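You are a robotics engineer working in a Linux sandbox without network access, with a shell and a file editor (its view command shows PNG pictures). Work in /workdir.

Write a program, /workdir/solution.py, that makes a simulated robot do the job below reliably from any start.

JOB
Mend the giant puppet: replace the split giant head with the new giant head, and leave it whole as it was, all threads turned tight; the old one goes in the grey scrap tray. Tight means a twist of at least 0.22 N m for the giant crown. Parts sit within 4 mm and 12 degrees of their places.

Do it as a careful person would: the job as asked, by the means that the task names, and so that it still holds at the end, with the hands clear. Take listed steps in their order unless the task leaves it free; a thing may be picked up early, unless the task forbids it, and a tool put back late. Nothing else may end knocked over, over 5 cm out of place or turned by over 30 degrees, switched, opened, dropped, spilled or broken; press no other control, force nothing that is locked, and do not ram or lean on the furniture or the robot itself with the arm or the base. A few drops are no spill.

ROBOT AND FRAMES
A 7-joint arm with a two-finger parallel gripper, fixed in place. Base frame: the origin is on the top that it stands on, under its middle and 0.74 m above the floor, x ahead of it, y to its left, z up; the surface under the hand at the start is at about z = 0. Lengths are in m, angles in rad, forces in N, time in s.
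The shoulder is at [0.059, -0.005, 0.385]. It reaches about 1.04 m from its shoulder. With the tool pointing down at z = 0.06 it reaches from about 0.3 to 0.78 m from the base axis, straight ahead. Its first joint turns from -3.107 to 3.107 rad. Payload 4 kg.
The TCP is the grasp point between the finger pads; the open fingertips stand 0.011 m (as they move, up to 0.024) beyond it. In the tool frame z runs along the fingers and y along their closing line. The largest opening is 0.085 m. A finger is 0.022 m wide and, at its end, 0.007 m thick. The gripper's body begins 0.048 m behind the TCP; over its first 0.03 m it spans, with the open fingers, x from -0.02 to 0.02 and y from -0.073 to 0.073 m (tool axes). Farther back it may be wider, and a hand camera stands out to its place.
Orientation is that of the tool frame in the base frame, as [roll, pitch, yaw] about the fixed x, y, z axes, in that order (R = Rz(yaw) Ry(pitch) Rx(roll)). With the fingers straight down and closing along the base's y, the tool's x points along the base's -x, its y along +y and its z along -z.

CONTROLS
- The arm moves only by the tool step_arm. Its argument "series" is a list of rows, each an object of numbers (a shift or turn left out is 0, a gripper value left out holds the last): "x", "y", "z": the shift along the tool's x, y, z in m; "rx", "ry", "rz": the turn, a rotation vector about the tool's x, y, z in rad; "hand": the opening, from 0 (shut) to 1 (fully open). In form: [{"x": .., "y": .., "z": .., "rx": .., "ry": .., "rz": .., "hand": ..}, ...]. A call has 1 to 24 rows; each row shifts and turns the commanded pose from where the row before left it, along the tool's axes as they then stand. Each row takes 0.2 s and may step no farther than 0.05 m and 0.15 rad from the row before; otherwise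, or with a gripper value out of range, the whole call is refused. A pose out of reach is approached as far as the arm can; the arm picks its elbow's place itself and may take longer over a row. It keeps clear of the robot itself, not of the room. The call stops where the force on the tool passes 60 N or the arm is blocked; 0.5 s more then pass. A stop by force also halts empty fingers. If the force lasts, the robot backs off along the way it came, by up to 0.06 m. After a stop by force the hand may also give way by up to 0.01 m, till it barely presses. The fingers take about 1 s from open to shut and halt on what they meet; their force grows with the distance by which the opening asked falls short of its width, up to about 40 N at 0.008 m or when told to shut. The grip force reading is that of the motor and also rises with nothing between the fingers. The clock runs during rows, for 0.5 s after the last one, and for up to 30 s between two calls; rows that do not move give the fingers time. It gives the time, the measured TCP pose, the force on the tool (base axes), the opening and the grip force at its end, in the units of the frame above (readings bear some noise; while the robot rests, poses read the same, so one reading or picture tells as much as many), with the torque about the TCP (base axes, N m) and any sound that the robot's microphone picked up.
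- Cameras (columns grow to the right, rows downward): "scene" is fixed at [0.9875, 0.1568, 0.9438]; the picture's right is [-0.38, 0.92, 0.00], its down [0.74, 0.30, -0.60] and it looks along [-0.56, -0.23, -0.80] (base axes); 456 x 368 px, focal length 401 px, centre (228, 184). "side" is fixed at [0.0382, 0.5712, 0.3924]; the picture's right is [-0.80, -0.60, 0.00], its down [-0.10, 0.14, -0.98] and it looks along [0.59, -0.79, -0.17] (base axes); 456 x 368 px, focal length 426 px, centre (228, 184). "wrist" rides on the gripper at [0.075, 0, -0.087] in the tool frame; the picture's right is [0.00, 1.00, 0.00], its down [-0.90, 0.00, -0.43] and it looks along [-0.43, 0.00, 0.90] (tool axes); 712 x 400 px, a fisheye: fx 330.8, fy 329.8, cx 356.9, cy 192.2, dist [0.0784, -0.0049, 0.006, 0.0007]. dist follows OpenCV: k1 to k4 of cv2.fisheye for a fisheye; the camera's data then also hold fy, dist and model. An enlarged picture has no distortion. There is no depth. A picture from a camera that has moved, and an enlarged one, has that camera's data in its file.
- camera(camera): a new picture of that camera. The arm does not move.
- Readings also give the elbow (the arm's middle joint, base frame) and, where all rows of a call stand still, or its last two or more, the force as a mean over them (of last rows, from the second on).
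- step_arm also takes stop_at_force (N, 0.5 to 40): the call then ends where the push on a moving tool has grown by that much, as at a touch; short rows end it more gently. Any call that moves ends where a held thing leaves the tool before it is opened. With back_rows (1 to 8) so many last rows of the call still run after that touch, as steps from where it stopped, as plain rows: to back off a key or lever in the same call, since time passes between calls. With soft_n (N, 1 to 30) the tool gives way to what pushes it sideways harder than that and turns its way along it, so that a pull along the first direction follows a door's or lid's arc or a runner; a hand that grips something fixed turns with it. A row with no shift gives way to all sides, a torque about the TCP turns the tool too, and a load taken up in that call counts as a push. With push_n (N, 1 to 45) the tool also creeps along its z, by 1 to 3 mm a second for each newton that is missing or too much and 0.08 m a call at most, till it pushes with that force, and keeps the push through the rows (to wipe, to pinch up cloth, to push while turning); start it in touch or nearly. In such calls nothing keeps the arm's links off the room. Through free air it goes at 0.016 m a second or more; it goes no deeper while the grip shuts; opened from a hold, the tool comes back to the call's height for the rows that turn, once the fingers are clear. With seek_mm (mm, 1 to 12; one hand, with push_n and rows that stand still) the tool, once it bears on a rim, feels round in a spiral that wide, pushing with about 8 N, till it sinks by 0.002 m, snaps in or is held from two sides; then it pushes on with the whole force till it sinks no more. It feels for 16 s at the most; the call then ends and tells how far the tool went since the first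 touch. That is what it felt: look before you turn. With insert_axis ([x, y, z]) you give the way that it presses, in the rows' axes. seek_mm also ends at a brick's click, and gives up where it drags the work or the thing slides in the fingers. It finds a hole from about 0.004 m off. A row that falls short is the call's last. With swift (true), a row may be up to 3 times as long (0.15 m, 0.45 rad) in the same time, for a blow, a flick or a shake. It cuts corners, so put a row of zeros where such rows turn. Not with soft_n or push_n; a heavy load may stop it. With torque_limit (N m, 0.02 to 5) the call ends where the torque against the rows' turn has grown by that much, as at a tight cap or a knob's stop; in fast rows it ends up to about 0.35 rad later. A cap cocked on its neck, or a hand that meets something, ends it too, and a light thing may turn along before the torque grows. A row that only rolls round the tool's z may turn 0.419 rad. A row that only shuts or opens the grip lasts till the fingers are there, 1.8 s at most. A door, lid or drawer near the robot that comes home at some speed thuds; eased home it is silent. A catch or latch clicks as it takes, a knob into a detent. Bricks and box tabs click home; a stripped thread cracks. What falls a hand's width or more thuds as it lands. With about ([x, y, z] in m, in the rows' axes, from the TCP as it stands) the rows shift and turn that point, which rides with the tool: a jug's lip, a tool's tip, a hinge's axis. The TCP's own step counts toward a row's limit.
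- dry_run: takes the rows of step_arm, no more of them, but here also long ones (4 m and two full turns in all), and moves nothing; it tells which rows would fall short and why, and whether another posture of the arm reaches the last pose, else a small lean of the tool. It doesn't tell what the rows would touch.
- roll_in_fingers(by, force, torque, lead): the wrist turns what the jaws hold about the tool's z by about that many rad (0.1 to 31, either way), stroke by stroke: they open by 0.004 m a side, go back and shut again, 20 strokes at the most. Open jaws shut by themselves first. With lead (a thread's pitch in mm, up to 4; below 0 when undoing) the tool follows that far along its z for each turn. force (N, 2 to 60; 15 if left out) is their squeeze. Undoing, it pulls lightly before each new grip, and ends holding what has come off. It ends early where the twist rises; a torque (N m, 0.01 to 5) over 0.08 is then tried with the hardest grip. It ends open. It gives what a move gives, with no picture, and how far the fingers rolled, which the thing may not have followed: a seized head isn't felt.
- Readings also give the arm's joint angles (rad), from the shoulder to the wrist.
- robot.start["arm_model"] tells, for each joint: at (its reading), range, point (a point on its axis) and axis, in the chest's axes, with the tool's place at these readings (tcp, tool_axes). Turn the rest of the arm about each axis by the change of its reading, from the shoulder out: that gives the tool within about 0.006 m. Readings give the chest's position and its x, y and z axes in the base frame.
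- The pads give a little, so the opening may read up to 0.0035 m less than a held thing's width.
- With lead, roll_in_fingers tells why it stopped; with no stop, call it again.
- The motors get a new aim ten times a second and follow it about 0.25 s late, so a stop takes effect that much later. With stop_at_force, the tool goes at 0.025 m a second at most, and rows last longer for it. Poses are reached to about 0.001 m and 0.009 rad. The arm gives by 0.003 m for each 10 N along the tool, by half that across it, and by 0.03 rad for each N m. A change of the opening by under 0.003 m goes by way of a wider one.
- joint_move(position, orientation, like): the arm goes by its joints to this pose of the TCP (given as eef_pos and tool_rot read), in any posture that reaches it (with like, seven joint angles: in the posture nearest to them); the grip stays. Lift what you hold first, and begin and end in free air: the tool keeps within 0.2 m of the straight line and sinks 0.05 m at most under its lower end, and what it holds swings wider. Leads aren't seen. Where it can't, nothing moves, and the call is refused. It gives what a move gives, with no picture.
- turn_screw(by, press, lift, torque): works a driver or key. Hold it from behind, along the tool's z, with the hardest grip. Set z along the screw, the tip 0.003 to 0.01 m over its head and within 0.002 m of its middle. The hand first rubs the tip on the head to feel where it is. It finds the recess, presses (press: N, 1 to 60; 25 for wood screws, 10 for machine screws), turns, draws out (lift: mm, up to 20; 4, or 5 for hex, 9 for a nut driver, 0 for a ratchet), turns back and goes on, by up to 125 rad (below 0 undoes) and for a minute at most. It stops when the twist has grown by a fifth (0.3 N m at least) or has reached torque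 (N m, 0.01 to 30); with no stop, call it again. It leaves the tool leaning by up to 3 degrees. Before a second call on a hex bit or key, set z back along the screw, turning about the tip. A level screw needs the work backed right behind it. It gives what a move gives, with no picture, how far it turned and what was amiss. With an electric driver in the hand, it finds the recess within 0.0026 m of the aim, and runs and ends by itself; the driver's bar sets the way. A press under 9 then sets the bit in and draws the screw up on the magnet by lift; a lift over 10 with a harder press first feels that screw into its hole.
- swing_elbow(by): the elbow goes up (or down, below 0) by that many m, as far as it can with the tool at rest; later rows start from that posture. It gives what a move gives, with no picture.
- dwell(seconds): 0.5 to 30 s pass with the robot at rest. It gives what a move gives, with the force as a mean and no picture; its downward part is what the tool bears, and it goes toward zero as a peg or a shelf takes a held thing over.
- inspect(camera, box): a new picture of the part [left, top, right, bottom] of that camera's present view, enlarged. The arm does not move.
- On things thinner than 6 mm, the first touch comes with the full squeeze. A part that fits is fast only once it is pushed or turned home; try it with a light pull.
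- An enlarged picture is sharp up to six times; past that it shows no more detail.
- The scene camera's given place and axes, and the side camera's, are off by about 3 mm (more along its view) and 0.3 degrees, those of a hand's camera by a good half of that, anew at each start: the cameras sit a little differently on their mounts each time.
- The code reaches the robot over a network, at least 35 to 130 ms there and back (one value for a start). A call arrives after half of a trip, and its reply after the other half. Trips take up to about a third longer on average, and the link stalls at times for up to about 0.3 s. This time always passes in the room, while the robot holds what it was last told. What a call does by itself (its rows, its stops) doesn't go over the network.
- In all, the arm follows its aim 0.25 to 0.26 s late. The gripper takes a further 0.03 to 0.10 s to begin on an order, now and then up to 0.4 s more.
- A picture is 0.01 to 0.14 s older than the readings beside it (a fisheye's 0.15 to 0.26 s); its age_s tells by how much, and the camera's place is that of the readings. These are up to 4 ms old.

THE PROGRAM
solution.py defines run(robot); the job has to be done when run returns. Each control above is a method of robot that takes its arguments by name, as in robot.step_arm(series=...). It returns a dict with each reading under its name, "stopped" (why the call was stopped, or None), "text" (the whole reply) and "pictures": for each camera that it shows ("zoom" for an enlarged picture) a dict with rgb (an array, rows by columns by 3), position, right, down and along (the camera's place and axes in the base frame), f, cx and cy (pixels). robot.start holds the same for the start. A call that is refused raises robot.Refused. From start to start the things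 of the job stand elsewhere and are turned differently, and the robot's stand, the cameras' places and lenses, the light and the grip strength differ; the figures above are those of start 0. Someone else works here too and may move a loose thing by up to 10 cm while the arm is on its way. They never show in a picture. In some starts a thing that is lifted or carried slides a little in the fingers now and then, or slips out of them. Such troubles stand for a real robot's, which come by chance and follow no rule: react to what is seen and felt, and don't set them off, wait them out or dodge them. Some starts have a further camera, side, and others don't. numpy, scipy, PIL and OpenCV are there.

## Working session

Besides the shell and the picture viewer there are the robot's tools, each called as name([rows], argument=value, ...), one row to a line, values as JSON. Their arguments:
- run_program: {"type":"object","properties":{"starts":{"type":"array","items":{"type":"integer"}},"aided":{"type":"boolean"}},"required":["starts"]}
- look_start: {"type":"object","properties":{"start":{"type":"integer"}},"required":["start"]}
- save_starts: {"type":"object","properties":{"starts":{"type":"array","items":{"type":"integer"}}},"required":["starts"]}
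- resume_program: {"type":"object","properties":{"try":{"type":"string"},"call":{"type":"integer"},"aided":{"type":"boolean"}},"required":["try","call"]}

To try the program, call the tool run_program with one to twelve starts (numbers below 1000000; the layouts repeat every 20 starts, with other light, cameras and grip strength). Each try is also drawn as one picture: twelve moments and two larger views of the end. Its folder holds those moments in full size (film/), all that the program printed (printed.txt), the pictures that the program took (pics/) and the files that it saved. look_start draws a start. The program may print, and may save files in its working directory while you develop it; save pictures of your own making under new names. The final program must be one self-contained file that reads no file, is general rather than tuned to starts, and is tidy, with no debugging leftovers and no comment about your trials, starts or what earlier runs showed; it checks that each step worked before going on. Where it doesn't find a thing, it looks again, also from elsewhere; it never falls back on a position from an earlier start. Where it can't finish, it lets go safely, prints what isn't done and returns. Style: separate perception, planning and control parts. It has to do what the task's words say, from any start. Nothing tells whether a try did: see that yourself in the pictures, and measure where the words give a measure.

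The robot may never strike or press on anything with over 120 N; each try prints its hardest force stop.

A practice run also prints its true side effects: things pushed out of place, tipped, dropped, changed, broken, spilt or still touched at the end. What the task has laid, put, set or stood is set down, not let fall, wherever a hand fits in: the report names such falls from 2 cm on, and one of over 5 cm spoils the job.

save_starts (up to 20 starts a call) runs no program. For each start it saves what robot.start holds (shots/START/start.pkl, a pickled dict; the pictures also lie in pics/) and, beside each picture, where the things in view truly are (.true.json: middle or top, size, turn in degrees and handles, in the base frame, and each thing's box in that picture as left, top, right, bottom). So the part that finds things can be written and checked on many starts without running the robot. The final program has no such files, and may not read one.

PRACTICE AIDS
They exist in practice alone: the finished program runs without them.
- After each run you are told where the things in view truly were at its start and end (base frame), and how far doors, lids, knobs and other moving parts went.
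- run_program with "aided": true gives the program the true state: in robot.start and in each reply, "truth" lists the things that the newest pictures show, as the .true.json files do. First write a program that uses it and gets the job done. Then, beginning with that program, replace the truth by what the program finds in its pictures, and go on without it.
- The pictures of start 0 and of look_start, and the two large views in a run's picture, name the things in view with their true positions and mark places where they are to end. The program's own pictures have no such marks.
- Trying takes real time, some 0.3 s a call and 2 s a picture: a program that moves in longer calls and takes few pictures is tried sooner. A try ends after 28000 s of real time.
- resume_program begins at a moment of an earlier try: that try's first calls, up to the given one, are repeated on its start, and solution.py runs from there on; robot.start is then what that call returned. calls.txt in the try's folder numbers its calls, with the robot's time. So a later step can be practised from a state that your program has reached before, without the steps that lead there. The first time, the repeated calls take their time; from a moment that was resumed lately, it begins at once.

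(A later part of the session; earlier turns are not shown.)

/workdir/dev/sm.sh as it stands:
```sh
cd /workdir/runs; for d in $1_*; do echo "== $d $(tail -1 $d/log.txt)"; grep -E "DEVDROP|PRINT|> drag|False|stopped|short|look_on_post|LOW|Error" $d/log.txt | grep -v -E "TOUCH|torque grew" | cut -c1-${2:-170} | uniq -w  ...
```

```bash
cd /workdir/dev; sh sm.sh 020 200 | grep -v "look_on_post.*False" | grep -v "dev drop" | head -200
```

```text
== 020_start29 END clock 336.1 calls 218 cpu 51.031847827 min elbow 0.6265 j3 1.318 offset [ 3.2 -2.1 -3.8]
DEVDROP crown [ 429.1 -178.3  214.6]
PRINT Not done: taking the crown off (the crown is nowhere to be seen); putting the split head in the tray (an earlier step failed); mounting the new head (an earlier step failed); screwing the crown 
== 020_start30 END clock 977.7 calls 627 cpu 153.170780765 min elbow 0.3584 j3 1.604 offset [ 1.9 -0.7 -4. ]
      #143 [0.5028, -0.0902, 0.0947] F [-0.3, -0.3, -0.5] T -0.03 w 0.0 heard: thud | stopped in row 24: the held thing left the tool
PRINT Trying again: it slipped out of the fingers.
   - look_on_post(split head) True [ 492.8 -218.3  111.1] tilt 1 err [-0.5  0.2 -1. ] truetilt 0 dyaw -0 q 0.49 0.85 cpu 1.8
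DEVDROP new head [ 492.9 -217.9  209.5]
   - look_on_post(new head) True [ 492.3 -218.5  180.1] tilt 18 err [-0.5 -0.2 -0.6] truetilt 18 dyaw -1 q 0.93 0.82 cpu 2.4
      #335 LOW ELBOW step_arm [0.3468, -0.3112, 0.3869] tcp [0.6503, -0.0798, 0.0719] q [-0.813, 1.58, -1.002, 0.852, 0.223, 1.292, 1.897]
        #336 LOW ELBOW step_arm [0.3407, -0.3127, 0.3873] tcp [0.6501, -0.0796, 0.0721] q [-0.813, 1.576, -1.002, 0.855, 0.225, 1.29, 1.897]
      #340 LOW ELBOW step_arm [0.3423, -0.3107, 0.3884] tcp [0.6501, -0.0802, 0.0709] q [-0.813, 1.58, -1.002, 0.848, 0.225, 1.293, 1.899]
      #341 LOW ELBOW step_arm [0.3486, -0.3122, 0.3734] tcp [0.6519, -0.0614, 0.0554] q [-0.805, 1.606, -1.021, 0.885, 0.257, 1.236, 1.874]
      #342 LOW ELBOW step_arm [0.3576, -0.2993, 0.3615] tcp [0.6543, -0.0262, 0.0273] q [-0.771, 1.641, -1.011, 0.929, 0.26, 1.141, 1.869]
      #343 LOW ELBOW step_arm [0.3576, -0.2993, 0.3615] tcp [0.6544, -0.0264, 0.0272] q [-0.771, 1.641, -1.011, 0.929, 0.26, 1.141, 1.869]
      #346 LOW ELBOW step_arm [0.3549, -0.3006, 0.3584] tcp [0.6544, -0.0266, 0.0273] q [-0.771, 1.641, -1.011, 0.929, 0.26, 1.143, 1.869]
      #347 LOW ELBOW step_arm [0.3564, -0.3, 0.3701] tcp [0.6545, -0.0267, 0.04] q [-0.777, 1.618, -1.012, 0.946, 0.255, 1.143, 1.857]
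        #348 LOW ELBOW step_arm [0.3532, -0.3026, 0.3716] tcp [0.6543, -0.0263, 0.0395] q [-0.777, 1.618, -1.012, 0.946, 0.255, 1.143, 1.857]
    #355 [0.6211, 0.0097, 0.0524] F [-0.1, -1.1, -0.1] T -0.03 w 0.0003 stopped in row 8: the held thing left the tool
PRINT Trying again: it slipped out of the fingers.
DEVDROP crown [ 541.  -163.7  202.6]
DEVDROP crown [ 492.9 -217.5  201.1]
   - look_on_post(crown) True [ 492.8 -217.3  188.1] tilt 1 err [ 0.2 -0.5  0.1] truetilt 0 q 0.92 0.55 cpu 0.8
PRINT The crown is tight at 0.36 N m.
PRINT The puppet is mended.
== 020_start31 END clock 1484.8 calls 1043 cpu 380.138482975 min elbow 0.34 j3 1.792 offset [-1.7  2.  -2.3]
DEVDROP crown [ 413.3 -166.3  196. ]
   - look_on_post(split head) True [ 387.2 -252.9  110.4] tilt 0 err [ 0.8  0.4 -1.6] truetilt 0 dyaw -0 q 0.48 0.80 cpu 2.0
DEVDROP new head [ 286.5 -238.3   87.1]
         dry would fall short: row 3, 4, 5, 6, 7, 8, 9, 10, 11, 12, 13, 14 (row 3: joint 4 at its end (1 is at the shoulder
    #365 LOW ELBOW step_arm [0.3225, -0.327, 0.358] tcp [0.4622, -0.0206, 0.0858] q [-0.878, 1.651, -1.093, 1.122, -2.756, -1.595, 2.194]
        #366 LOW ELBOW step_arm [0.3222, -0.3294, 0.3597] tcp [0.4622, -0.0207, 0.0858] q [-0.878, 1.649, -1.093, 1.122, -2.756, -1.595, 2.194]
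      #369 LOW ELBOW step_arm [0.3221, -0.33, 0.3534] tcp [0.4622, -0.0206, 0.0832] q [-0.876, 1.655, -1.091, 1.119, -2.754, -1.595, 2.197]
      #370 LOW ELBOW step_arm [0.3227, -0.3273, 0.34] tcp [0.4627, -0.0208, 0.0661] q [-0.869, 1.684, -1.084, 1.093, -2.737, -1.593, 2.215]
        #371 LOW ELBOW step_arm [0.3227, -0.3273, 0.34] tcp [0.4627, -0.0209, 0.0661] q [-0.869, 1.684, -1.086, 1.093, -2.737, -1.593, 2.215]
      #374 LOW ELBOW step_arm [0.3227, -0.3273, 0.34] tcp [0.4627, -0.0209, 0.0661] q [-0.869, 1.684, -1.084, 1.093, -2.737, -1.593, 2.215]
      #375 LOW ELBOW step_arm [0.3373, -0.3169, 0.3534] tcp [0.4937, -0.076, 0.0973] q [-0.827, 1.663, -1.11, 0.838, -2.747, -1.815, 2.269]
      #376 LOW ELBOW step_arm [0.3373, -0.3169, 0.3534] tcp [0.4935, -0.076, 0.097] q [-0.827, 1.665, -1.11, 0.838, -2.747, -1.815, 2.269]
      #379 LOW ELBOW swing_elbow [0.3621, -0.2954, 0.3981] tcp [0.4936, -0.0764, 0.0968] q [-0.756, 1.553, -0.756, 0.841, -3.044, -1.777, 2.445]
DEVDROP new head [ 386.4 -253.6  201.2]
   - look_on_post(new head) True [ 387.1 -253.1  111.1] tilt 1 err [ 0.   0.3 -0.9] truetilt 0 dyaw -0 q 0.54 0.79 cpu 2.4
   > drag(crown) #507 t=787
DEVDROP crown [ 422.8 -202.7  201.7]
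PRINT Trying again: the crown could not be gripped.
      #864 LOW ELBOW step_arm [0.4463, -0.1533, 0.4359] tcp [0.5017, -0.1065, 0.0251] q [-0.36, 1.433, 0.538, 1.108, -1.002, 1.682, -0.188]
        #865 LOW ELBOW step_arm [0.4463, -0.1533, 0.4359] tcp [0.5018, -0.1065, 0.0251] q [-0.36, 1.435, 0.538, 1.108, -1.002, 1.682, -0.188]
      #868 LOW ELBOW step_arm [0.4463, -0.1533, 0.4359] tcp [0.5018, -0.1065, 0.0251] q [-0.36, 1.435, 0.538, 1.108, -1.002, 1.682, -0.188]
PRINT The crown is tight at 0.38 N m.
PRINT The puppet is mended.
== 020_start32 END clock 1067.8 calls 698 cpu 248.123801 min elbow 0.5019 j3 1.689 offset [-0.4 -0.1  0.3]
   - look_on_post(split head) True [ 422.1 -217.7  111.1] tilt 1 err [-0.3  0.8 -1. ] truetilt 0 dyaw 0 q 0.50 0.83 cpu 1.8
DEVDROP split head [ 432.1 -219.7  215.4]
   > drag(split head) #238 t=348
DEVDROP new head [ 421.4 -217.4  201.5]
   - look_on_post(new head) True [ 421.9 -218.2  179.1] tilt 15 err [ 0.1 -0.1 -1.4] truetilt 16 dyaw -2 q 0.99 0.87 cpu 2.5
DEVDROP new head [ 422.5 -219.7  216.8]
PRINT The crown is tight at 0.36 N m.
PRINT The puppet is mended.
== 020_start33 END clock 1065.1 calls 678 cpu 210.649136409 min elbow 0.3626 j3 1.787 offset [ 0.7 -0.7 -1.3]
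   - look_on_post(split head) True [ 421.6 -217.6  111.4] tilt 0 err [-0.7  0.6 -0.6] truetilt 0 dyaw 0 q 0.50 0.84 cpu 1.9
DEVDROP split head [ 421.7 -218.1  204. ]
   - look_on_post(split head) True [ 421.2 -217.5  110.9] tilt 0 err [-1.   0.7 -1.1] truetilt 0 dyaw 0 q 0.53 0.81 cpu 1.8
DEVDROP new head [ 423.4 -217.3  210.4]
   - look_on_post(new head) True [ 422.3 -217.   172.1] tilt 14 err [ 0.3 -0.1 -1.2] truetilt 13 dyaw 2 q 0.93 0.84 cpu 2.7
DEVDROP new head [ 422.9 -217.5  211. ]
    #388 LOW ELBOW step_arm [0.4793, -0.0249, 0.4313] tcp [0.0635, -0.3359, 0.0929] q [-0.042, 1.454, 1.044, 2.269, -0.897, 0.321, -1.096]
        #389 LOW ELBOW step_arm [0.478, -0.0271, 0.4324] tcp [0.0635, -0.3358, 0.0929] q [-0.044, 1.452, 1.044, 2.269, -0.897, 0.321, -1.096]
      #392 LOW ELBOW step_arm [0.4835, 0.0048, 0.3792] tcp [0.0631, -0.3377, 0.0884] q [0.035, 1.573, 1.066, 2.241, -0.904, 0.375, -1.194]
      #393 LOW ELBOW step_arm [0.4788, 0.0087, 0.3655] tcp [0.0628, -0.3357, 0.0714] q [0.033, 1.604, 1.03, 2.224, -0.929, 0.368, -1.215]
        #394 LOW ELBOW step_arm [0.4778, 0.0049, 0.3635] tcp [0.0634, -0.3366, 0.0714] q [0.033, 1.606, 1.033, 2.22, -0.927, 0.37, -1.216]
      #397 LOW ELBOW step_arm [0.4795, 0.0029, 0.3626] tcp [0.0634, -0.3365, 0.0713] q [0.033, 1.609, 1.04, 2.213, -0.922, 0.387, -1.223]
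      #398 LOW ELBOW step_arm [0.4718, 0.0841, 0.3772] tcp [0.1161, -0.3084, 0.109] q [0.222, 1.576, 1.187, 2.187, -0.777, 0.641, -1.339]
      #399 LOW ELBOW step_arm [0.4745, 0.0835, 0.3746] tcp [0.1156, -0.3086, 0.1087] q [0.222, 1.578, 1.185, 2.187, -0.777, 0.641, -1.339]
DEVDROP crown [ 422.6 -216.8  200.7]
   - look_on_post(crown) True [ 421.8 -217.1  187.8] tilt 1 err [ 0.1 -0.3 -0.2] truetilt 0 q 0.95 0.55 cpu 0.8
PRINT The crown is tight at 0.36 N m.
PRINT The puppet is mended.
== 020_start34 END clock 1028.0 calls 655 cpu 210.09747953 min elbow 0.4781 j3 1.721 offset [ 0.9  1.2 -2.7]
DEVDROP crown [ 386.4 -324.2  193.8]
   - look_on_post(crown) True [ 386.3 -322.6  187.7] tilt 1 err [-0.6 -0.1 -0.3] truetilt 0 q 0.93 0.61 cpu 0.6
DEVDROP crown [ 386.5 -324.   194. ]
   - look_on_post(crown) True [ 386.3 -323.2  188.1] tilt 1 err [-0.5 -0.6  0.1] truetilt 0 q 0.93 0.61 cpu 0.5
   - look_on_post(split head) True [ 386.2 -323.8  110.6] tilt 0 err [-1.3  0.5 -1.4] truetilt 0 dyaw 1 q 0.46 0.87 cpu 1.9
DEVDROP split head [ 433.8 -312.1  212. ]
   > drag(split head) #315 t=467
DEVDROP new head [ 401.4 -257.8  159.7]
DEVDROP new head [ 386.6 -323.7  201.8]
   - look_on_post(new head) True [ 385.7 -323.8  111. ] tilt 1 err [-1.3 -0.3 -1. ] truetilt 0 dyaw 0 q 0.50 0.87 cpu 2.7
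PRINT The crown is tight at 0.39 N m.
PRINT The puppet is mended.
== 020_start35 END clock 1338.7 calls 894 cpu 349.46619217 min elbow 0.3017 j3 1.7 offset [-1.2  0.4 -0.9]
DEVDROP crown [ 193.9 -402.3  204.7]
   - look_on_post(crown) True [ 194.4 -402.2  188.5] tilt 0 err [-0.6 -0.3  0.5] truetilt 0 q 0.96 0.56 cpu 0.6
   - look_on_post(split head) True [ 193.9 -403.   110.5] tilt 1 err [-0.3 -0.3 -1.5] truetilt 0 dyaw -0 q 0.53 0.83 cpu 1.7
DEVDROP split head [ 227.8 -445.7  182.6]
   > drag(split head) #292 t=396
DEVDROP new head [ 162.  -333.   123.8]
PRINT Trying again: the new head could not be gripped.
DEVDROP new head [ 194.6 -402.2  210.3]
   - look_on_post(new head) True [ 193.1 -404.7  178.4] tilt 9 err [-0.8  0.4 -0.5] truetilt 10 dyaw 2 q 0.99 0.80 cpu 2.6
DEVDROP crown [ 239.8 -389.9  216.1]
   > drag(crown) #682 t=1035
    #714 LOW ELBOW step_arm [0.0727, -0.4141, 0.3017] tcp [0.494, -0.3094, 0.0464] q [-1.508, 1.78, -1.384, 1.117, 0.705, 1.257, 1.653]
      #721 LOW ELBOW step_arm [0.2429, -0.3761, 0.4337] tcp [0.4967, -0.3069, 0.0297] q [-1.105, 1.456, -0.173, 0.97, -0.62, 1.384, 2.461]
        #722 LOW ELBOW step_arm [0.2429, -0.3761, 0.4337] tcp [0.4968, -0.307, 0.0297] q [-1.105, 1.456, -0.173, 0.97, -0.621, 1.384, 2.461]
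      #725 LOW ELBOW step_arm [0.2422, -0.3755, 0.4363] tcp [0.4968, -0.3069, 0.0297] q [-1.103, 1.449, -0.173, 0.981, -0.62, 1.374, 2.464]
PRINT The crown is tight at 0.46 N m.
PRINT The puppet is mended.
== 020_start36 END clock 1442.0 calls 914 cpu 386.337806574 min elbow 0.4553 j3 1.843 offset [ 2.3  1.3 -2.9]
DEVDROP crown [418.1 -71.8 129.4]
   - look_on_post(split head) True [ 386.5 -182.3  110.5] tilt 0 err [-0.6  0.  -1.5] truetilt 0 dyaw -0 q 0.49 0.83 cpu 1.7
DEVDROP split head [ 487.3 -204.8   84.9]
   > drag(split head) #253 t=388
      #330 [0.2078, -0.2022, 0.2057] F [0.2, 0.4, -0.2] T -0.01 w 0.0 stopped in row 10: the held thing left the tool
PRINT Trying again: it slipped out of the fingers.
         dry would fall short: row 10 (row 10: the arm would meet the robot's body; short by 0.062 m and 0.0 rad; another p
   > drag(new head) #419 t=629
DEVDROP new head [ 428.2 -134.8  173.9]
DEVDROP new head [ 387.6 -182.5  184. ]
   - look_on_post(new head) True [ 387.1 -182.3  111.2] tilt 1 err [ 0.1  0.1 -0.8] truetilt 0 dyaw 0 q 0.53 0.85 cpu 2.6
DEVDROP crown [ 392.  -170.9  215.5]
    #736 [0.4581, 0.1405, 0.2594] F [0.2, -0.3, -0.2] T 0.0 w 0.0002 heard: thud | stopped in row 3: the held thing left the tool
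PRINT Trying again: it slipped out of the fingers.
PRINT The crown is tight at 0.42 N m.
PRINT The puppet is mended.
== 020_start37 END clock 1563.8 calls 962 cpu 474.630654414 min elbow 0.3264 j3 1.792 offset [ 0.4 -0.6 -2.7]
DEVDROP crown [ 458.9 -104.5  216.6]
   - look_on_post(split head) True [ 457.1 -112.3  111.6] tilt 1 err [-0.  -0.7 -0.5] truetilt 0 dyaw -0 q 0.53 0.81 cpu 2.0
DEVDROP split head [ 525.8 -105.3  177.6]
   > drag(split head) #256 t=363
DEVDROP new head [366.2 -51.   87.8]
    #373 LOW ELBOW step_arm [0.4652, 0.1085, 0.3744] tcp [0.6245, -0.2172, 0.0876] q [0.283, 1.58, 0.836, 0.716, 0.11, 1.459, -2.039]
    #374 LOW ELBOW step_arm [0.4702, 0.1106, 0.377] tcp [0.6246, -0.217, 0.0876] q [0.284, 1.578, 0.836, 0.719, 0.11, 1.456, -2.039]
        #375 LOW ELBOW step_arm [0.4702, 0.1106, 0.377] tcp [0.6246, -0.217, 0.0877] q [0.284, 1.578, 0.836, 0.719, 0.11, 1.456, -2.039]
      #378 LOW ELBOW step_arm [0.4721, 0.0958, 0.3651] tcp [0.6252, -0.2155, 0.0839] q [0.248, 1.609, 0.843, 0.618, 0.084, 1.543, -2.108]
      #379 LOW ELBOW step_arm [0.4697, 0.0938, 0.3525] tcp [0.6254, -0.215, 0.0675] q [0.236, 1.646, 0.841, 0.572, 0.08, 1.557, -2.126]
        #380 LOW ELBOW step_arm [0.4697, 0.0938, 0.3525] tcp [0.6254, -0.215, 0.0675] q [0.236, 1.646, 0.841, 0.572, 0.08, 1.557, -2.126]
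      #383 LOW ELBOW step_arm [0.4697, 0.0938, 0.3525] tcp [0.6253, -0.2151, 0.0675] q [0.236, 1.646, 0.841, 0.572, 0.08, 1.557, -2.126]
      #384 LOW ELBOW step_arm [0.4697, 0.0749, 0.3314] tcp [0.6522, -0.1598, 0.1015] q [0.201, 1.684, 0.845, 0.232, 0.08, 1.845, -2.108]
      #385 LOW ELBOW step_arm [0.4706, 0.0742, 0.3264] tcp [0.6519, -0.1598, 0.1001] q [0.199, 1.688, 0.843, 0.227, 0.08, 1.847, -2.108]
      #388 LOW ELBOW step_arm [0.4706, 0.0742, 0.3264] tcp [0.652, -0.1597, 0.1002] q [0.199, 1.688, 0.843, 0.227, 0.08, 1.847, -2.108]
DEVDROP new head [ 538.7 -158.8   91.6]
      #449 LOW ELBOW step_arm [0.4479, 0.1553, 0.4309] tcp [0.6304, -0.2762, 0.066] q [0.398, 1.447, 0.794, 1.374, 0.445, 0.606, -2.093]
      #450 LOW ELBOW step_arm [0.4477, 0.1551, 0.4335] tcp [0.6301, -0.2762, 0.0671] q [0.398, 1.443, 0.794, 1.377, 0.447, 0.604, -2.093]
      #451 LOW ELBOW step_arm [0.4477, 0.1551, 0.4335] tcp [0.6301, -0.2762, 0.0671] q [0.398, 1.443, 0.794, 1.377, 0.447, 0.604, -2.093]
      #452 LOW ELBOW step_arm [0.4454, 0.154, 0.4301] tcp [0.6317, -0.2765, 0.0674] q [0.398, 1.45, 0.796, 1.361, 0.442, 0.621, -2.096]
      #453 LOW ELBOW step_arm [0.4493, 0.1567, 0.4285] tcp [0.6314, -0.2767, 0.0673] q [0.398, 1.452, 0.796, 1.361, 0.443, 0.621, -2.094]
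      #454 LOW ELBOW step_arm [0.4493, 0.1567, 0.4285] tcp [0.6314, -0.2766, 0.0673] q [0.398, 1.452, 0.796, 1.361, 0.443, 0.621, -2.094]
      #457 LOW ELBOW step_arm [0.4493, 0.1567, 0.4285] tcp [0.6317, -0.2766, 0.0679] q [0.4, 1.452, 0.799, 1.363, 0.443, 0.62, -2.098]
      #458 LOW ELBOW step_arm [0.4459, 0.1597, 0.4397] tcp [0.6309, -0.2773, 0.0792] q [0.401, 1.428, 0.801, 1.379, 0.447, 0.62, -2.082]
        #459 LOW ELBOW step_arm [0.4474, 0.1577, 0.4384] tcp [0.6308, -0.2772, 0.0789] q [0.401, 1.428, 0.801, 1.379, 0.447, 0.62, -2.082]
   - observe(new head) False [517.4 132.5  35.6] tilt 86 err [116.7  70.5  14.9] truetilt 84 q 0.00 0.00 cpu 6.5
   > drag(new head) #510 t=816
PRINT Trying again: it slipped out of the fingers.
    #591 [0.395, 0.0822, 0.0742] F [0.5, 0.0, 0.0] T -0.02 w 0.0001 stopped in row 6: the held thing left the tool
PRINT Trying again: it slipped out of the fingers.
      #651 LOW ELBOW step_arm [0.3246, -0.3207, 0.4372] tcp [0.5186, 0.017, 0.0696] q [-0.862, 1.456, -0.909, 1.382, 0.218, 1.068, 1.988]
DEVDROP crown [481.9  11.  157.9]
PRINT The crown is tight at 0.41 N m.
PRINT The puppet is mended.
== 020_start38 END clock 867.5 calls 585 cpu 151.429839976 min elbow 0.4172 j3 1.794 offset [ 0.9  0.6 -1.2]
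   - look_on_post(split head) True [ 421.7 -218.8  110.9] tilt 1 err [-0.4 -0.1 -1.1] truetilt 0 dyaw 0 q 0.53 0.81 cpu 1.9
DEVDROP new head [ 422.7 -217.5  201.8]
         dry would fall short: row 8 (row 8: joint 4 at its end (1 is at the shoulder); short by 0.004 m and 0.105 rad; ano
    #303 LOW ELBOW step_arm [0.4652, -0.1051, 0.4172] tcp [0.6723, -0.0218, 0.085] q [-0.243, 1.492, 0.024, 0.333, -0.452, 1.758, -0.869]
DEVDROP crown [ 423.3 -218.1  212.7]
   - look_on_post(crown) True [ 422.  -217.4  188.4] tilt 1 err [ 0.3 -0.5  0.4] truetilt 0 q 0.95 0.57 cpu 0.8
PRINT The crown is tight at 0.45 N m.
PRINT The puppet is mended.
== 020_start39 END clock 1530.1 calls 968 cpu 406.981816129 min elbow 0.4041 j3 1.735 offset [-2.   0.7  0.6]
DEVDROP crown [ 398.3 -220.3  215. ]
   - look_on_post(split head) True [ 387.  -253.2  110.5] tilt 0 err [-0.4  0.2 -1.5] truetilt 0 dyaw -0 q 0.46 0.87 cpu 1.7
DEVDROP new head [ 309.4 -207.8  123.8]
      #321 [0.1593, -0.3497, 0.2343] F [-0.4, -0.2, 1.0] T -0.02 w 0.0 heard: thud | stopped in row 20: the held thing left the tool
PRINT Trying again: it slipped out of the fingers.
   > drag(new head) #360 t=565
    #414 [0.228, -0.3131, 0.1003] F [0.2, -0.7, 0.0] T 0.02 w 0.0 stopped in row 4: the held thing left the tool
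PRINT Trying again: it slipped out of the fingers.
   > drag(new head) #460 t=756
      #514 LOW ELBOW step_arm [0.2339, -0.3802, 0.4041] tcp [0.5358, -0.1047, 0.1059] q [-1.121, 1.541, -1.182, 1.269, 0.457, 1.241, 1.777]
DEVDROP new head [ 386.9 -251.7  215.8]
   - look_on_post(new head) True [ 387.4 -252.3  172.6] tilt 14 err [-0.2  0.8 -0.7] truetilt 14 dyaw 2 q 0.90 0.86 cpu 2.7
    #752 [0.4317, -0.0096, 0.1432] F [-0.5, 0.5, 0.1] T -0.02 w 0.0 stopped in row 12: the held thing left the tool
PRINT Trying again: it slipped out of the fingers.
    #807 LOW ELBOW step_arm [0.4702, 0.0763, 0.4355] tcp [0.4268, -0.0216, 0.0451] q [0.213, 1.442, 0.82, 1.201, -0.749, 1.742, 0.396]
        #808 LOW ELBOW step_arm [0.4703, 0.0849, 0.4381] tcp [0.4269, -0.0215, 0.0453] q [0.215, 1.442, 0.82, 1.201, -0.749, 1.742, 0.398]
      #811 LOW ELBOW step_arm [0.4713, 0.0838, 0.4351] tcp [0.4254, -0.0223, 0.0413] q [0.218, 1.44, 0.822, 1.218, -0.752, 1.721, 0.401]
      #812 LOW ELBOW step_arm [0.4716, 0.08, 0.4241] tcp [0.427, -0.0231, 0.0268] q [0.206, 1.466, 0.806, 1.194, -0.763, 1.71, 0.387]
        #813 LOW ELBOW step_arm [0.471, 0.0789, 0.4226] tcp [0.4267, -0.022, 0.0268] q [0.208, 1.464, 0.806, 1.197, -0.764, 1.709, 0.387]
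      #816 LOW ELBOW step_arm [0.471, 0.0789, 0.4226] tcp [0.4266, -0.0221, 0.0267] q [0.208, 1.464, 0.806, 1.197, -0.764, 1.707, 0.387]
      #817 LOW ELBOW step_arm [0.4752, 0.0456, 0.4386] tcp [0.4768, -0.0379, 0.0732] q [0.127, 1.438, 0.812, 0.972, -0.726, 1.876, 0.295]
      #818 LOW ELBOW step_arm [0.4775, 0.0422, 0.4353] tcp [0.4763, -0.0378, 0.0727] q [0.127, 1.44, 0.812, 0.972, -0.726, 1.876, 0.295]
      #821 LOW ELBOW step_arm [0.4748, 0.0458, 0.4365] tcp [0.4764, -0.0378, 0.0728] q [0.127, 1.438, 0.812, 0.972, -0.726, 1.876, 0.295]
DEVDROP crown [ 385.9 -253.3  213.3]
   - look_on_post(crown) True [ 387.1 -252.3  188.1] tilt 1 err [-0.1  0.3  0.1] truetilt 0 q 0.93 0.56 cpu 0.8
PRINT The crown is tight at 0.36 N m.
PRINT The puppet is mended.
== 020_start44 END clock 613.1 calls 433 cpu 70.195446289 min elbow 0.5081 j3 1.613 offset [ 0.9 -0.1 -4.7]
   - look_on_post(split head) True [ 493.2 -217.8  110.9] tilt 0 err [-0.1  0.7 -1.1] truetilt 0 dyaw -0 q 0.53 0.80 cpu 2.0
DEVDROP crown [ 493.2 -218.2  212.6]
```

```bash
cd /workdir/runs; sed -n '/DEVDROP split/,/> mount_new/p' 020_start34/log.txt | cut -c1-230; echo ======; sed -n '/DEVDROP crown \[ 422.8/,/> set_on_stud/p' 020_start31/log.txt | grep -v "LOW EL" | cut -c1-200 | head -120
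```

```text
DEVDROP split head [ 433.8 -312.1  212. ]
    #268 [0.4338, -0.3122, 0.2733] F [-0.1, -0.3, 0.3] T 0.02 w 0.0679 heard: thud, thud
PRINT Trying again: dev drop.
 > recover(split head) #269 t=378
   - look_on_post(split head) False pose None q 0.82 0.98 cpu 0.7
   > overview(new head,split head) #276 t=389
     - observe(new head) True [ 401.3 -162.6   -0.1] tilt 0 err [-2.7 -0.5 -0.1] truetilt 0 dyaw -0 q 0.94 0.97 cpu 4.4
     - observe(split head) True [ 586.8 -170.3   15.8] tilt 80 err [-2.1  1.5 -2.7] truetilt 79 q 0.76 1.00 cpu 4.4
   < overview(new head,split head)  [ 401.3 -162.6   -0.1] tilt 0 err [-2.7 -0.5 -0.1] truetilt 0 dyaw -0 [ 586.8 -170.3   15.8] tilt 80 err [-2.1  1.5 -2.7] truetilt 79  cpu 15.9
 < recover(split head)  [ 586.8 -170.3   15.8] tilt 80 err [-2.1  1.5 -2.7] truetilt 79  cpu 16.7
 > scrap_old_head() #285 t=406
   > overview(tray,split head) #285 t=406
     - observe(tray) True [ 601.3 -220.9   -0.8] tilt 0 err [-2.7  0.1] q 0.78 0.98 cpu 1.4
     - observe(split head) True [ 586.9 -170.2   16.1] tilt 80 err [-2.1  1.6 -2.4] truetilt 79 q 0.76 1.00 cpu 5.0
   < overview(tray,split head)  [ 601.3 -220.9   -0.8] tilt 0 err [-2.7  0.1] [ 586.9 -170.2   16.1] tilt 80 err [-2.1  1.6 -2.4] truetilt 79  cpu 13.1
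   > grasp(split head) #294 t=423
     - choose(split head) None [ 586.9 -170.2   16.1] tilt 80 err [-2.1  1.6 -2.4] truetilt 79  cpu 0.2
     - choose(split head) None [ 586.9 -170.2   16.1] tilt 80 err [-2.1  1.6 -2.4] truetilt 79  cpu 0.1
     - choose_drag(split head) twist -0.84 lean 0.39 open 0.082 -> [ 604.2 -180.2   16.1] tilt 1.39 [ 586.9 -170.2   16.1] tilt 80 err [-2.1  1.6 -2.4] truetilt 79  cpu 1.3
     - observe(split head) True [ 588.5 -171.6   19.2] tilt 80 err [-0.4  0.2  0.5] truetilt 79 q 0.76 0.99 cpu 4.6
     - choose(split head) None [ 588.5 -171.6   19.2] tilt 80 err [-0.4  0.2  0.5] truetilt 79  cpu 0.2
     - choose(split head) None [ 588.5 -171.6   19.2] tilt 80 err [-0.4  0.2  0.5] truetilt 79  cpu 0.2
     - choose_drag(split head) twist 1.18 lean 0.25 open 0.068 -> [ 605.8 -181.6   19.2] tilt 1.39 [ 588.5 -171.6   19.2] tilt 80 err [-0.4  0.2  0.5] truetilt 79  cpu 1.3
     - observe(split head) True [ 588.6 -171.3   19.1] tilt 80 err [-0.5  0.5  0.3] truetilt 79 q 0.85 0.99 cpu 4.8
   < grasp(split head)  [ 588.6 -171.3   19.1] tilt 80 err [-0.5  0.5  0.3] truetilt 79  cpu 15.7
   > drag(split head) #315 t=467
      #318 [0.5971, -0.2228, 0.039] F [-0.5, 0.8, 0.2] T 0.02 w 0.0488 stopped in row 3: TOUCH
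   < drag(split head)  [ 606.3 -182.2   19.5] tilt 80 err [1.2 0.6 0.8] truetilt 84  cpu 0.0
   - observe(split head) True [ 605.7 -183.7   21.8] tilt 84 err [-0.6 -0.5  0.6] truetilt 84 q 0.83 0.99 cpu 4.6
   > grasp(split head) #323 t=475
     - choose(split head) twist -1.52 lean 0.00 open 0.078 -> [ 570.1 -242.5   22. ] tilt 1.46 [ 605.7 -183.7   21.8] tilt 84 err [-0.6 -0.5  0.6] truetilt 84  cpu 1.5
     - observe(split head) True [ 605.1 -182.7   21.8] tilt 84 err [-1.1  0.4  0.5] truetilt 84 q 0.86 0.99 cpu 4.7
     - choose(split head) twist -1.52 lean 0.00 open 0.078 -> [ 570.2 -242.6   22.1] tilt 1.47 [ 605.1 -182.7   21.8] tilt 84 err [-1.1  0.4  0.5] truetilt 84  cpu 1.4
   < grasp(split head)  [ 605.1 -182.7   21.8] tilt 84 err [-0.1  0.4  0.5] truetilt 84  cpu 8.9
   > lift(split head) #340 t=508
     - check_hold(split head)  [ 605.7 -181.6   30.9] tilt 82 err [-0.4  1.6 -1.1] truetilt 84 q 0.84 0.98 cpu 1.8
   < lift(split head)  [ 605.7 -181.6   30.9] tilt 82 err [-0.4  1.6 -1.1] truetilt 84  cpu 1.8
   - observe(tray) True [ 602.9 -222.9   -0.8] tilt 0 err [-1.1 -1.9] q 0.91 0.97 cpu 1.5
   > lower(split head) #349 t=520
     - check_hold(split head)  [ 569.1 -243.1   73.2] tilt 85 err [-0.9 -1.3 -0.7] truetilt 86 q 0.80 0.99 cpu 1.8
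      #354 [0.6236, -0.2014, 0.0332] F [0.6, 0.4, -0.2] T -0.01 w 0.0527 stopped in row 11: TOUCH
     - check_hold(split head)  [ 570.2 -242.5   20. ] tilt 83 err [-1.1 -1.4 -1.4] truetilt 85 q 0.78 0.97 cpu 1.8
   < lower(split head)  [ 570.2 -242.5   20. ] tilt 83 err [-1.1 -1.4 -0.4] truetilt 84  cpu 3.7
   - observe(split head) True [ 570.6 -241.9   22.1] tilt 84 err [-0.5 -0.9  0.8] truetilt 84 q 0.78 0.99 cpu 4.5
 > mount_new_head() #362 t=536
======
DEVDROP crown [ 422.8 -202.7  201.7]
      #539 [0.4228, -0.2027, 0.226] F [-0.1, -0.3, 0.0] T 0.03 w 0.0678 heard: thud
PRINT Trying again: dev drop.
 > recover(crown) #540 t=829
   - look_on_post(crown) False pose None q 0.77 0.82 cpu 0.8
   > overview(crown) #547 t=840
     - observe(crown) True [ 438.  -107.8   26.6] tilt 122 err [ 0.7  2.2 -3.3] truetilt 123 q 0.95 0.94 cpu 1.7
   < overview(crown)  [ 438.  -107.8   26.6] tilt 122 err [ 0.7  2.2 -3.3] truetilt 123  cpu 6.6
 < recover(crown)  [ 438.  -107.8   26.6] tilt 122 err [ 0.7  2.2 -3.3] truetilt 123  cpu 7.4
 > screw_on_crown() #553 t=850
   > overview(crown) #553 t=850
     - observe(crown) True [ 438.  -107.9   26.9] tilt 122 err [ 0.7  2.1 -3. ] truetilt 123 q 0.95 0.95 cpu 1.9
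   < overview(crown)  [ 438.  -107.9   26.9] tilt 122 err [ 0.7  2.1 -3. ] truetilt 123  cpu 6.7
   > grasp(crown) #559 t=859
     - choose(crown) None [ 438.  -107.9   26.9] tilt 122 err [ 0.7  2.1 -3. ] truetilt 123  cpu 0.2
     - choose(crown) twist 1.71 lean 0.00 open 0.068 -> [542.7 -43.3  28.9] tilt 2.14 [ 438.  -107.9   26.9] tilt 122 err [ 0.7  2.1 -3. ] truetilt 123  cpu 0.8
     - observe(crown) True [ 437.7 -110.    30.4] tilt 123 err [0.2 0.3 0.3] truetilt 123 q 0.97 0.94 cpu 1.8
     - choose(crown) None [ 437.7 -110.    30.4] tilt 123 err [0.2 0.3 0.3] truetilt 123  cpu 0.2
     - choose(crown) twist 1.70 lean 0.00 open 0.068 -> [542.9 -43.5  29.1] tilt 2.15 [ 437.7 -110.    30.4] tilt 123 err [0.2 0.3 0.3] truetilt 123  cpu 1.0
     - observe(crown) True [ 437.7 -110.2   30.6] tilt 123 err [0.3 0.1 0.5] truetilt 123 q 0.97 0.92 cpu 1.6
     - choose(crown) None [ 437.7 -110.2   30.6] tilt 123 err [0.3 0.1 0.5] truetilt 123  cpu 0.2
     - choose(crown) twist 1.70 lean 0.00 open 0.068 -> [542.8 -43.5  29.1] tilt 2.15 [ 437.7 -110.2   30.6] tilt 123 err [0.3 0.1 0.5] truetilt 123  cpu 1.1
     - observe(crown) True [ 437.8 -110.    30.5] tilt 123 err [0.5 0.2 0.3] truetilt 123 q 0.97 0.93 cpu 1.7
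     - choose(crown) None [ 437.8 -110.    30.5] tilt 123 err [0.5 0.2 0.3] truetilt 123  cpu 0.2
     - choose(crown) twist 1.71 lean 0.00 open 0.068 -> [542.8 -43.5  29. ] tilt 2.15 [ 437.8 -110.    30.5] tilt 123 err [0.5 0.2 0.3] truetilt 123  cpu 1.1
     - observe(crown) True [ 437.8 -110.1   30.4] tilt 123 err [0.3 0.1 0.3] truetilt 123 q 0.97 0.94 cpu 1.7
     - choose(crown) None [ 437.8 -110.1   30.4] tilt 123 err [0.3 0.1 0.3] truetilt 123  cpu 0.2
     - choose(crown) twist 1.70 lean 0.00 open 0.068 -> [542.8 -43.5  29.1] tilt 2.15 [ 437.8 -110.1   30.4] tilt 123 err [0.3 0.1 0.3] truetilt 123  cpu 0.7
     - observe(crown) True [ 437.9 -110.    30.6] tilt 123 err [0.4 0.2 0.5] truetilt 123 q 0.95 0.89 cpu 1.8
     - choose(crown) None [ 437.9 -110.    30.6] tilt 123 err [0.4 0.2 0.5] truetilt 123  cpu 0.2
     - choose(crown) twist 1.70 lean 0.00 open 0.068 -> [542.9 -43.5  29.1] tilt 2.15 [ 437.9 -110.    30.6] tilt 123 err [0.4 0.2 0.5] truetilt 123  cpu 1.1
     - observe(crown) True [ 437.8 -110.    30.6] tilt 123 err [0.4 0.2 0.4] truetilt 123 q 0.97 0.94 cpu 1.7
     - choose(crown) None [ 437.8 -110.    30.6] tilt 123 err [0.4 0.2 0.4] truetilt 123  cpu 0.2
     - choose(crown) twist 1.70 lean 0.00 open 0.068 -> [542.9 -43.5  29. ] tilt 2.15 [ 437.8 -110.    30.6] tilt 123 err [0.4 0.2 0.4] truetilt 123  cpu 1.0
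     - observe(crown) True [ 437.8 -110.1   30.4] tilt 123 err [0.4 0.1 0.2] truetilt 123 q 0.97 0.93 cpu 1.5
     - choose(crown) None [ 437.8 -110.1   30.4] tilt 123 err [0.4 0.1 0.2] truetilt 123  cpu 0.2
     - choose(crown) twist 1.71 lean 0.00 open 0.068 -> [542.8 -43.5  29.1] tilt 2.15 [ 437.8 -110.1   30.4] tilt 123 err [0.4 0.1 0.2] truetilt 123  cpu 0.7
     - observe(crown) True [ 437.7 -109.8   30.5] tilt 123 err [0.4 0.4 0.4] truetilt 123 q 0.96 0.90 cpu 1.9
PRINT Trying again: the crown could not be gripped.
 > recover() #656 t=968
 > screw_on_crown() #659 t=977
   > overview(crown) #659 t=977
     - observe(crown) True [ 438.3 -107.8   26.8] tilt 122 err [ 1.   2.2 -3. ] truetilt 123 q 0.94 0.95 cpu 1.8
   < overview(crown)  [ 438.3 -107.8   26.8] tilt 122 err [ 1.   2.2 -3. ] truetilt 123  cpu 6.7
   > grasp(crown) #666 t=990
     - choose(crown) None [ 438.3 -107.8   26.8] tilt 122 err [ 1.   2.2 -3. ] truetilt 123  cpu 0.2
     - choose(crown) twist 1.71 lean 0.00 open 0.068 -> [542.7 -43.3  28.9] tilt 2.14 [ 438.3 -107.8   26.8] tilt 122 err [ 1.   2.2 -3. ] truetilt 123  cpu 0.7
     - observe(crown) True [ 437.9 -110.1   30.4] tilt 123 err [0.3 0.1 0.2] truetilt 123 q 0.97 0.94 cpu 1.7
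     - choose(crown) None [ 437.9 -110.1   30.4] tilt 123 err [0.3 0.1 0.2] truetilt 123  cpu 0.2
     - choose(crown) twist 1.69 lean 0.00 open 0.068 -> [543.  -43.5  29.1] tilt 2.15 [ 437.9 -110.1   30.4] tilt 123 err [0.3 0.1 0.2] truetilt 123  cpu 1.1
     - observe(crown) True [ 437.9 -110.    30.6] tilt 123 err [0.5 0.3 0.5] truetilt 123 q 0.96 0.92 cpu 1.8
     - choose(crown) None [ 437.9 -110.    30.6] tilt 123 err [0.5 0.3 0.5] truetilt 123  cpu 0.2
     - choose(crown) twist 1.70 lean 0.00 open 0.068 -> [542.8 -43.5  29.1] tilt 2.15 [ 437.9 -110.    30.6] tilt 123 err [0.5 0.3 0.5] truetilt 123  cpu 1.1
     - observe(crown) True [ 438.  -109.9   30.5] tilt 123 err [0.6 0.3 0.4] truetilt 123 q 0.96 0.90 cpu 1.6
     - choose(crown) None [ 438.  -109.9   30.5] tilt 123 err [0.6 0.3 0.4] truetilt 123  cpu 0.2
     - choose(crown) twist 1.70 lean 0.00 open 0.068 -> [542.8 -43.5  29.1] tilt 2.15 [ 438.  -109.9   30.5] tilt 123 err [0.6 0.3 0.4] truetilt 123  cpu 1.1
     - observe(crown) True [ 437.8 -109.9   30.3] tilt 123 err [0.5 0.3 0.1] truetilt 123 q 0.97 0.92 cpu 1.7
     - choose(crown) None [ 437.8 -109.9   30.3] tilt 123 err [0.5 0.3 0.1] truetilt 123  cpu 0.2
     - choose(crown) twist 1.71 lean 0.00 open 0.068 -> [542.8 -43.5  29.1] tilt 2.15 [ 437.8 -109.9   30.3] tilt 123 err [0.5 0.3 0.1] truetilt 123  cpu 1.1
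     - observe(crown) True [ 437.9 -110.1   30.5] tilt 123 err [0.5 0.1 0.4] truetilt 123 q 0.97 0.93 cpu 1.7
     - choose(crown) None [ 437.9 -110.1   30.5] tilt 123 err [0.5 0.1 0.4] truetilt 123  cpu 0.2
     - choose(crown) twist 1.70 lean 0.00 open 0.068 -> [542.8 -43.5  29.1] tilt 2.15 [ 437.9 -110.1   30.5] tilt 123 err [0.5 0.1 0.4] truetilt 123  cpu 1.2
     - observe(crown) True [ 438.  -109.9   30.5] tilt 123 err [0.7 0.3 0.3] truetilt 123 q 0.97 0.93 cpu 1.8
     - choose(crown) None [ 438.  -109.9   30.5] tilt 123 err [0.7 0.3 0.3] truetilt 123  cpu 0.2
     - choose(crown) twist 1.71 lean 0.00 open 0.068 -> [542.7 -43.5  29.1] tilt 2.15 [ 438.  -109.9   30.5] tilt 123 err [0.7 0.3 0.3] truetilt 123  cpu 1.1
     - observe(crown) True [ 437.9 -110.1   30.6] tilt 123 err [0.5 0.  0.5] truetilt 123 q 0.97 0.93 cpu 1.8
     - choose(crown) None [ 437.9 -110.1   30.6] tilt 123 err [0.5 0.  0.5] truetilt 123  cpu 0.2
     - choose(crown) twist 1.71 lean 0.00 open 0.068 -> [542.8 -43.5  29. ] tilt 2.15 [ 437.9 -110.1   30.6] tilt 123 err [0.5 0.  0.5] truetilt 123  cpu 1.0
     - observe(crown) True [ 437.8 -109.9   30.4] tilt 123 err [0.4 0.3 0.3] truetilt 123 q 0.96 0.91 cpu 1.8
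PRINT Trying again: the crown could not be gripped.
 > recover() #765 t=1103
 > screw_on_crown() #768 t=1111
   > overview(crown) #768 t=1111
     - observe(crown) True [ 438.4 -107.7   26.5] tilt 122 err [ 1.1  2.3 -3.4] truetilt 123 q 0.95 0.95 cpu 1.8
   < overview(crown)  [ 438.4 -107.7   26.5] tilt 122 err [ 1.1  2.3 -3.4] truetilt 123  cpu 6.5
   > grasp(crown) #775 t=1125
     - choose(crown) None [ 438.4 -107.7   26.5] tilt 122 err [ 1.1  2.3 -3.4] truetilt 123  cpu 0.2
     - choose(crown) twist 1.71 lean 0.00 open 0.068 -> [542.7 -43.3  28.9] tilt 2.14 [ 438.4 -107.7   26.5] tilt 122 err [ 1.1  2.3 -3.4] truetilt 123  cpu 0.7
     - observe(crown) True [ 438.2 -110.1   30.4] tilt 123 err [0.8 0.1 0.3] truetilt 123 q 0.97 0.94 cpu 1.7
     - choose(crown) None [ 438.2 -110.1   30.4] tilt 123 err [0.8 0.1 0.3] truetilt 123  cpu 0.2
     - choose(crown) twist 1.71 lean 0.00 open 0.068 -> [542.8 -43.5  29.1] tilt 2.15 [ 438.2 -110.1   30.4] tilt 123 err [0.8 0.1 0.3] truetilt 123  cpu 1.0
     - observe(crown) True [ 438.  -109.9   30.4] tilt 123 err [0.7 0.3 0.3] truetilt 123 q 0.96 0.92 cpu 1.7
     - choose(crown) None [ 438.  -109.9   30.4] tilt 123 err [0.7 0.3 0.3] truetilt 123  cpu 0.2
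     - choose(crown) twist 1.70 lean 0.00 open 0.068 -> [542.8 -43.5  29.1] tilt 2.15 [ 438.  -109.9   30.4] tilt 123 err [0.7 0.3 0.3] truetilt 123  cpu 1.0
     - observe(crown) True [ 437.8 -109.9   30.5] tilt 123 err [0.4 0.3 0.4] truetilt 123 q 0.96 0.91 cpu 1.6
     - choose(crown) None [ 437.8 -109.9   30.5] tilt 123 err [0.4 0.3 0.4] truetilt 123  cpu 0.2
     - choose(crown) twist 1.71 lean 0.00 open 0.068 -> [542.8 -43.5  29.1] tilt 2.15 [ 437.8 -109.9   30.5] tilt 123 err [0.4 0.3 0.4] truetilt 123  cpu 0.8
   < grasp(crown)  [ 437.8 -109.9   30.5] tilt 123 err [0.4 0.3 0.4] truetilt 123  cpu 13.7
   > lift(crown) #814 t=1174
     - check_hold(crown)  [ 437.9 -113.2   41. ] tilt 136 err [ 0.4  1.5 -4.4] truetilt 123 q 0.98 0.87 cpu 1.3
   < lift(crown)  [ 437.9 -113.2   41. ] tilt 136 err [ 0.4  1.5 -4.4] truetilt 123  cpu 1.3
   > lower(crown) #819 t=1180
     - check_hold(crown)  [543.5 -43.5  48.3] tilt 120 err [ 0.7  0.1 -4.7] truetilt 110 q 0.92 0.94 cpu 1.3
      #824 [0.5414, -0.0541, 0.0254] F [0.1, -0.1, -0.5] T -0.02 w 0.0432 stopped in row 11: TOUCH
     - check_hold(crown)  [543.3 -43.6  27.2] tilt 129 err [ 0.8  0.8 -5.8] truetilt 113 q 0.91 0.78 cpu 1.2
   < lower(crown)  [543.3 -43.6  27.2] tilt 129 err [-11.2   0.8  -5.8] truetilt 104  cpu 2.5
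   - observe(crown) True [558.8 -39.7  24.4] tilt 104 err [0.4 0.9 0.5] truetilt 104 q 0.89 0.94 cpu 1.6
   > grasp(crown) #832 t=1192
     - choose(crown) None [558.8 -39.7  24.4] tilt 104 err [0.4 0.9 0.5] truetilt 104  cpu 0.2
     - choose(crown) twist 1.40 lean 0.90 open 0.068 -> [463.8 -61.1   3.8] tilt 0.20 [558.8 -39.7  24.4] tilt 104 err [0.4 0.9 0.5] truetilt 104  cpu 4.7
     - observe(crown) True [558.5 -41.1  23.4] tilt 102 err [ 0.1 -0.7  0.3] truetilt 104 q 0.88 0.98 cpu 1.9
     - choose(crown) None [558.5 -41.1  23.4] tilt 102 err [ 0.1 -0.7  0.3] truetilt 104  cpu 0.2
     - choose(crown) twist 1.42 lean 0.90 open 0.068 -> [ 500. -100.    0.] tilt 0.00 [558.5 -41.1  23.4] tilt 102 err [ 0.1 -0.7  0.3] truetilt 104  cpu 4.2
   < grasp(crown)  [558.5 -41.1  23.4] tilt 102 err [-0.9 -0.7  0.3] truetilt 104  cpu 13.8
   > lift(crown) #851 t=1224
     - check_hold(crown)  [559.3 -41.   35.5] tilt 103 err [-0.3 -1.4 -0.8] truetilt 104 q 0.84 0.95 cpu 1.5
   < lift(crown)  [559.3 -41.   35.5] tilt 103 err [-0.3 -1.4 -0.8] truetilt 104  cpu 1.5
   > lower(crown) #859 t=1236
     - check_hold(crown)  [ 501.5 -101.6   19.9] tilt 0 err [ 0.5 -1.5 -0.1] truetilt 1 q 0.88 0.99 cpu 1.3
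      #864 [0.5017, -0.1065, 0.0251] F [-0.2, -0.1, 0.7] T 0.02 w 0.0426 stopped in row 10: TOUCH
     - check_hold(crown)  [500.  -99.5   0.2] tilt 0 err [-0.  -1.4  0.2] truetilt 0 q 0.88 0.99 cpu 1.5
   < lower(crown)  [500.  -99.5   0.2] tilt 0 err [-0.  -1.4  0.2] truetilt 0  cpu 2.8
   - observe(crown) True [500.1 -98.5  -0.2] tilt 0 err [ 0.1 -0.5 -0.2] truetilt 0 q 0.83 0.98 cpu 1.7
   > grasp(crown) #872 t=1248
     - choose(crown) twist 0.00 lean 0.00 open 0.068 -> [ 386.9 -252.8  188. ] tilt 0.00 [500.1 -98.5  -0.2] tilt 0 err [ 0.1 -0.5 -0.2] truetilt 0  cpu 0.2
     - observe(crown) True [500.1 -97.9  -0.2] tilt 0 err [ 0.1  0.1 -0.2] truetilt 0 q 0.97 0.95 cpu 1.7
     - choose(crown) twist 0.00 lean 0.00 open 0.068 -> [ 386.9 -252.8  188. ] tilt 0.00 [500.1 -97.9  -0.2] tilt 0 err [ 0.1  0.1 -0.2] truetilt 0  cpu 0.2
   < grasp(crown)  [500.1 -97.9  -0.2] tilt 0 err [ 0.1  0.1 -0.2] truetilt 0  cpu 2.9
   > lift(crown) #890 t=1270
     - check_hold(crown)  [499.9 -98.1  12.4] tilt 1 err [-0.4 -0.3  0.4] truetilt 0 q 0.91 0.93 cpu 1.4
```

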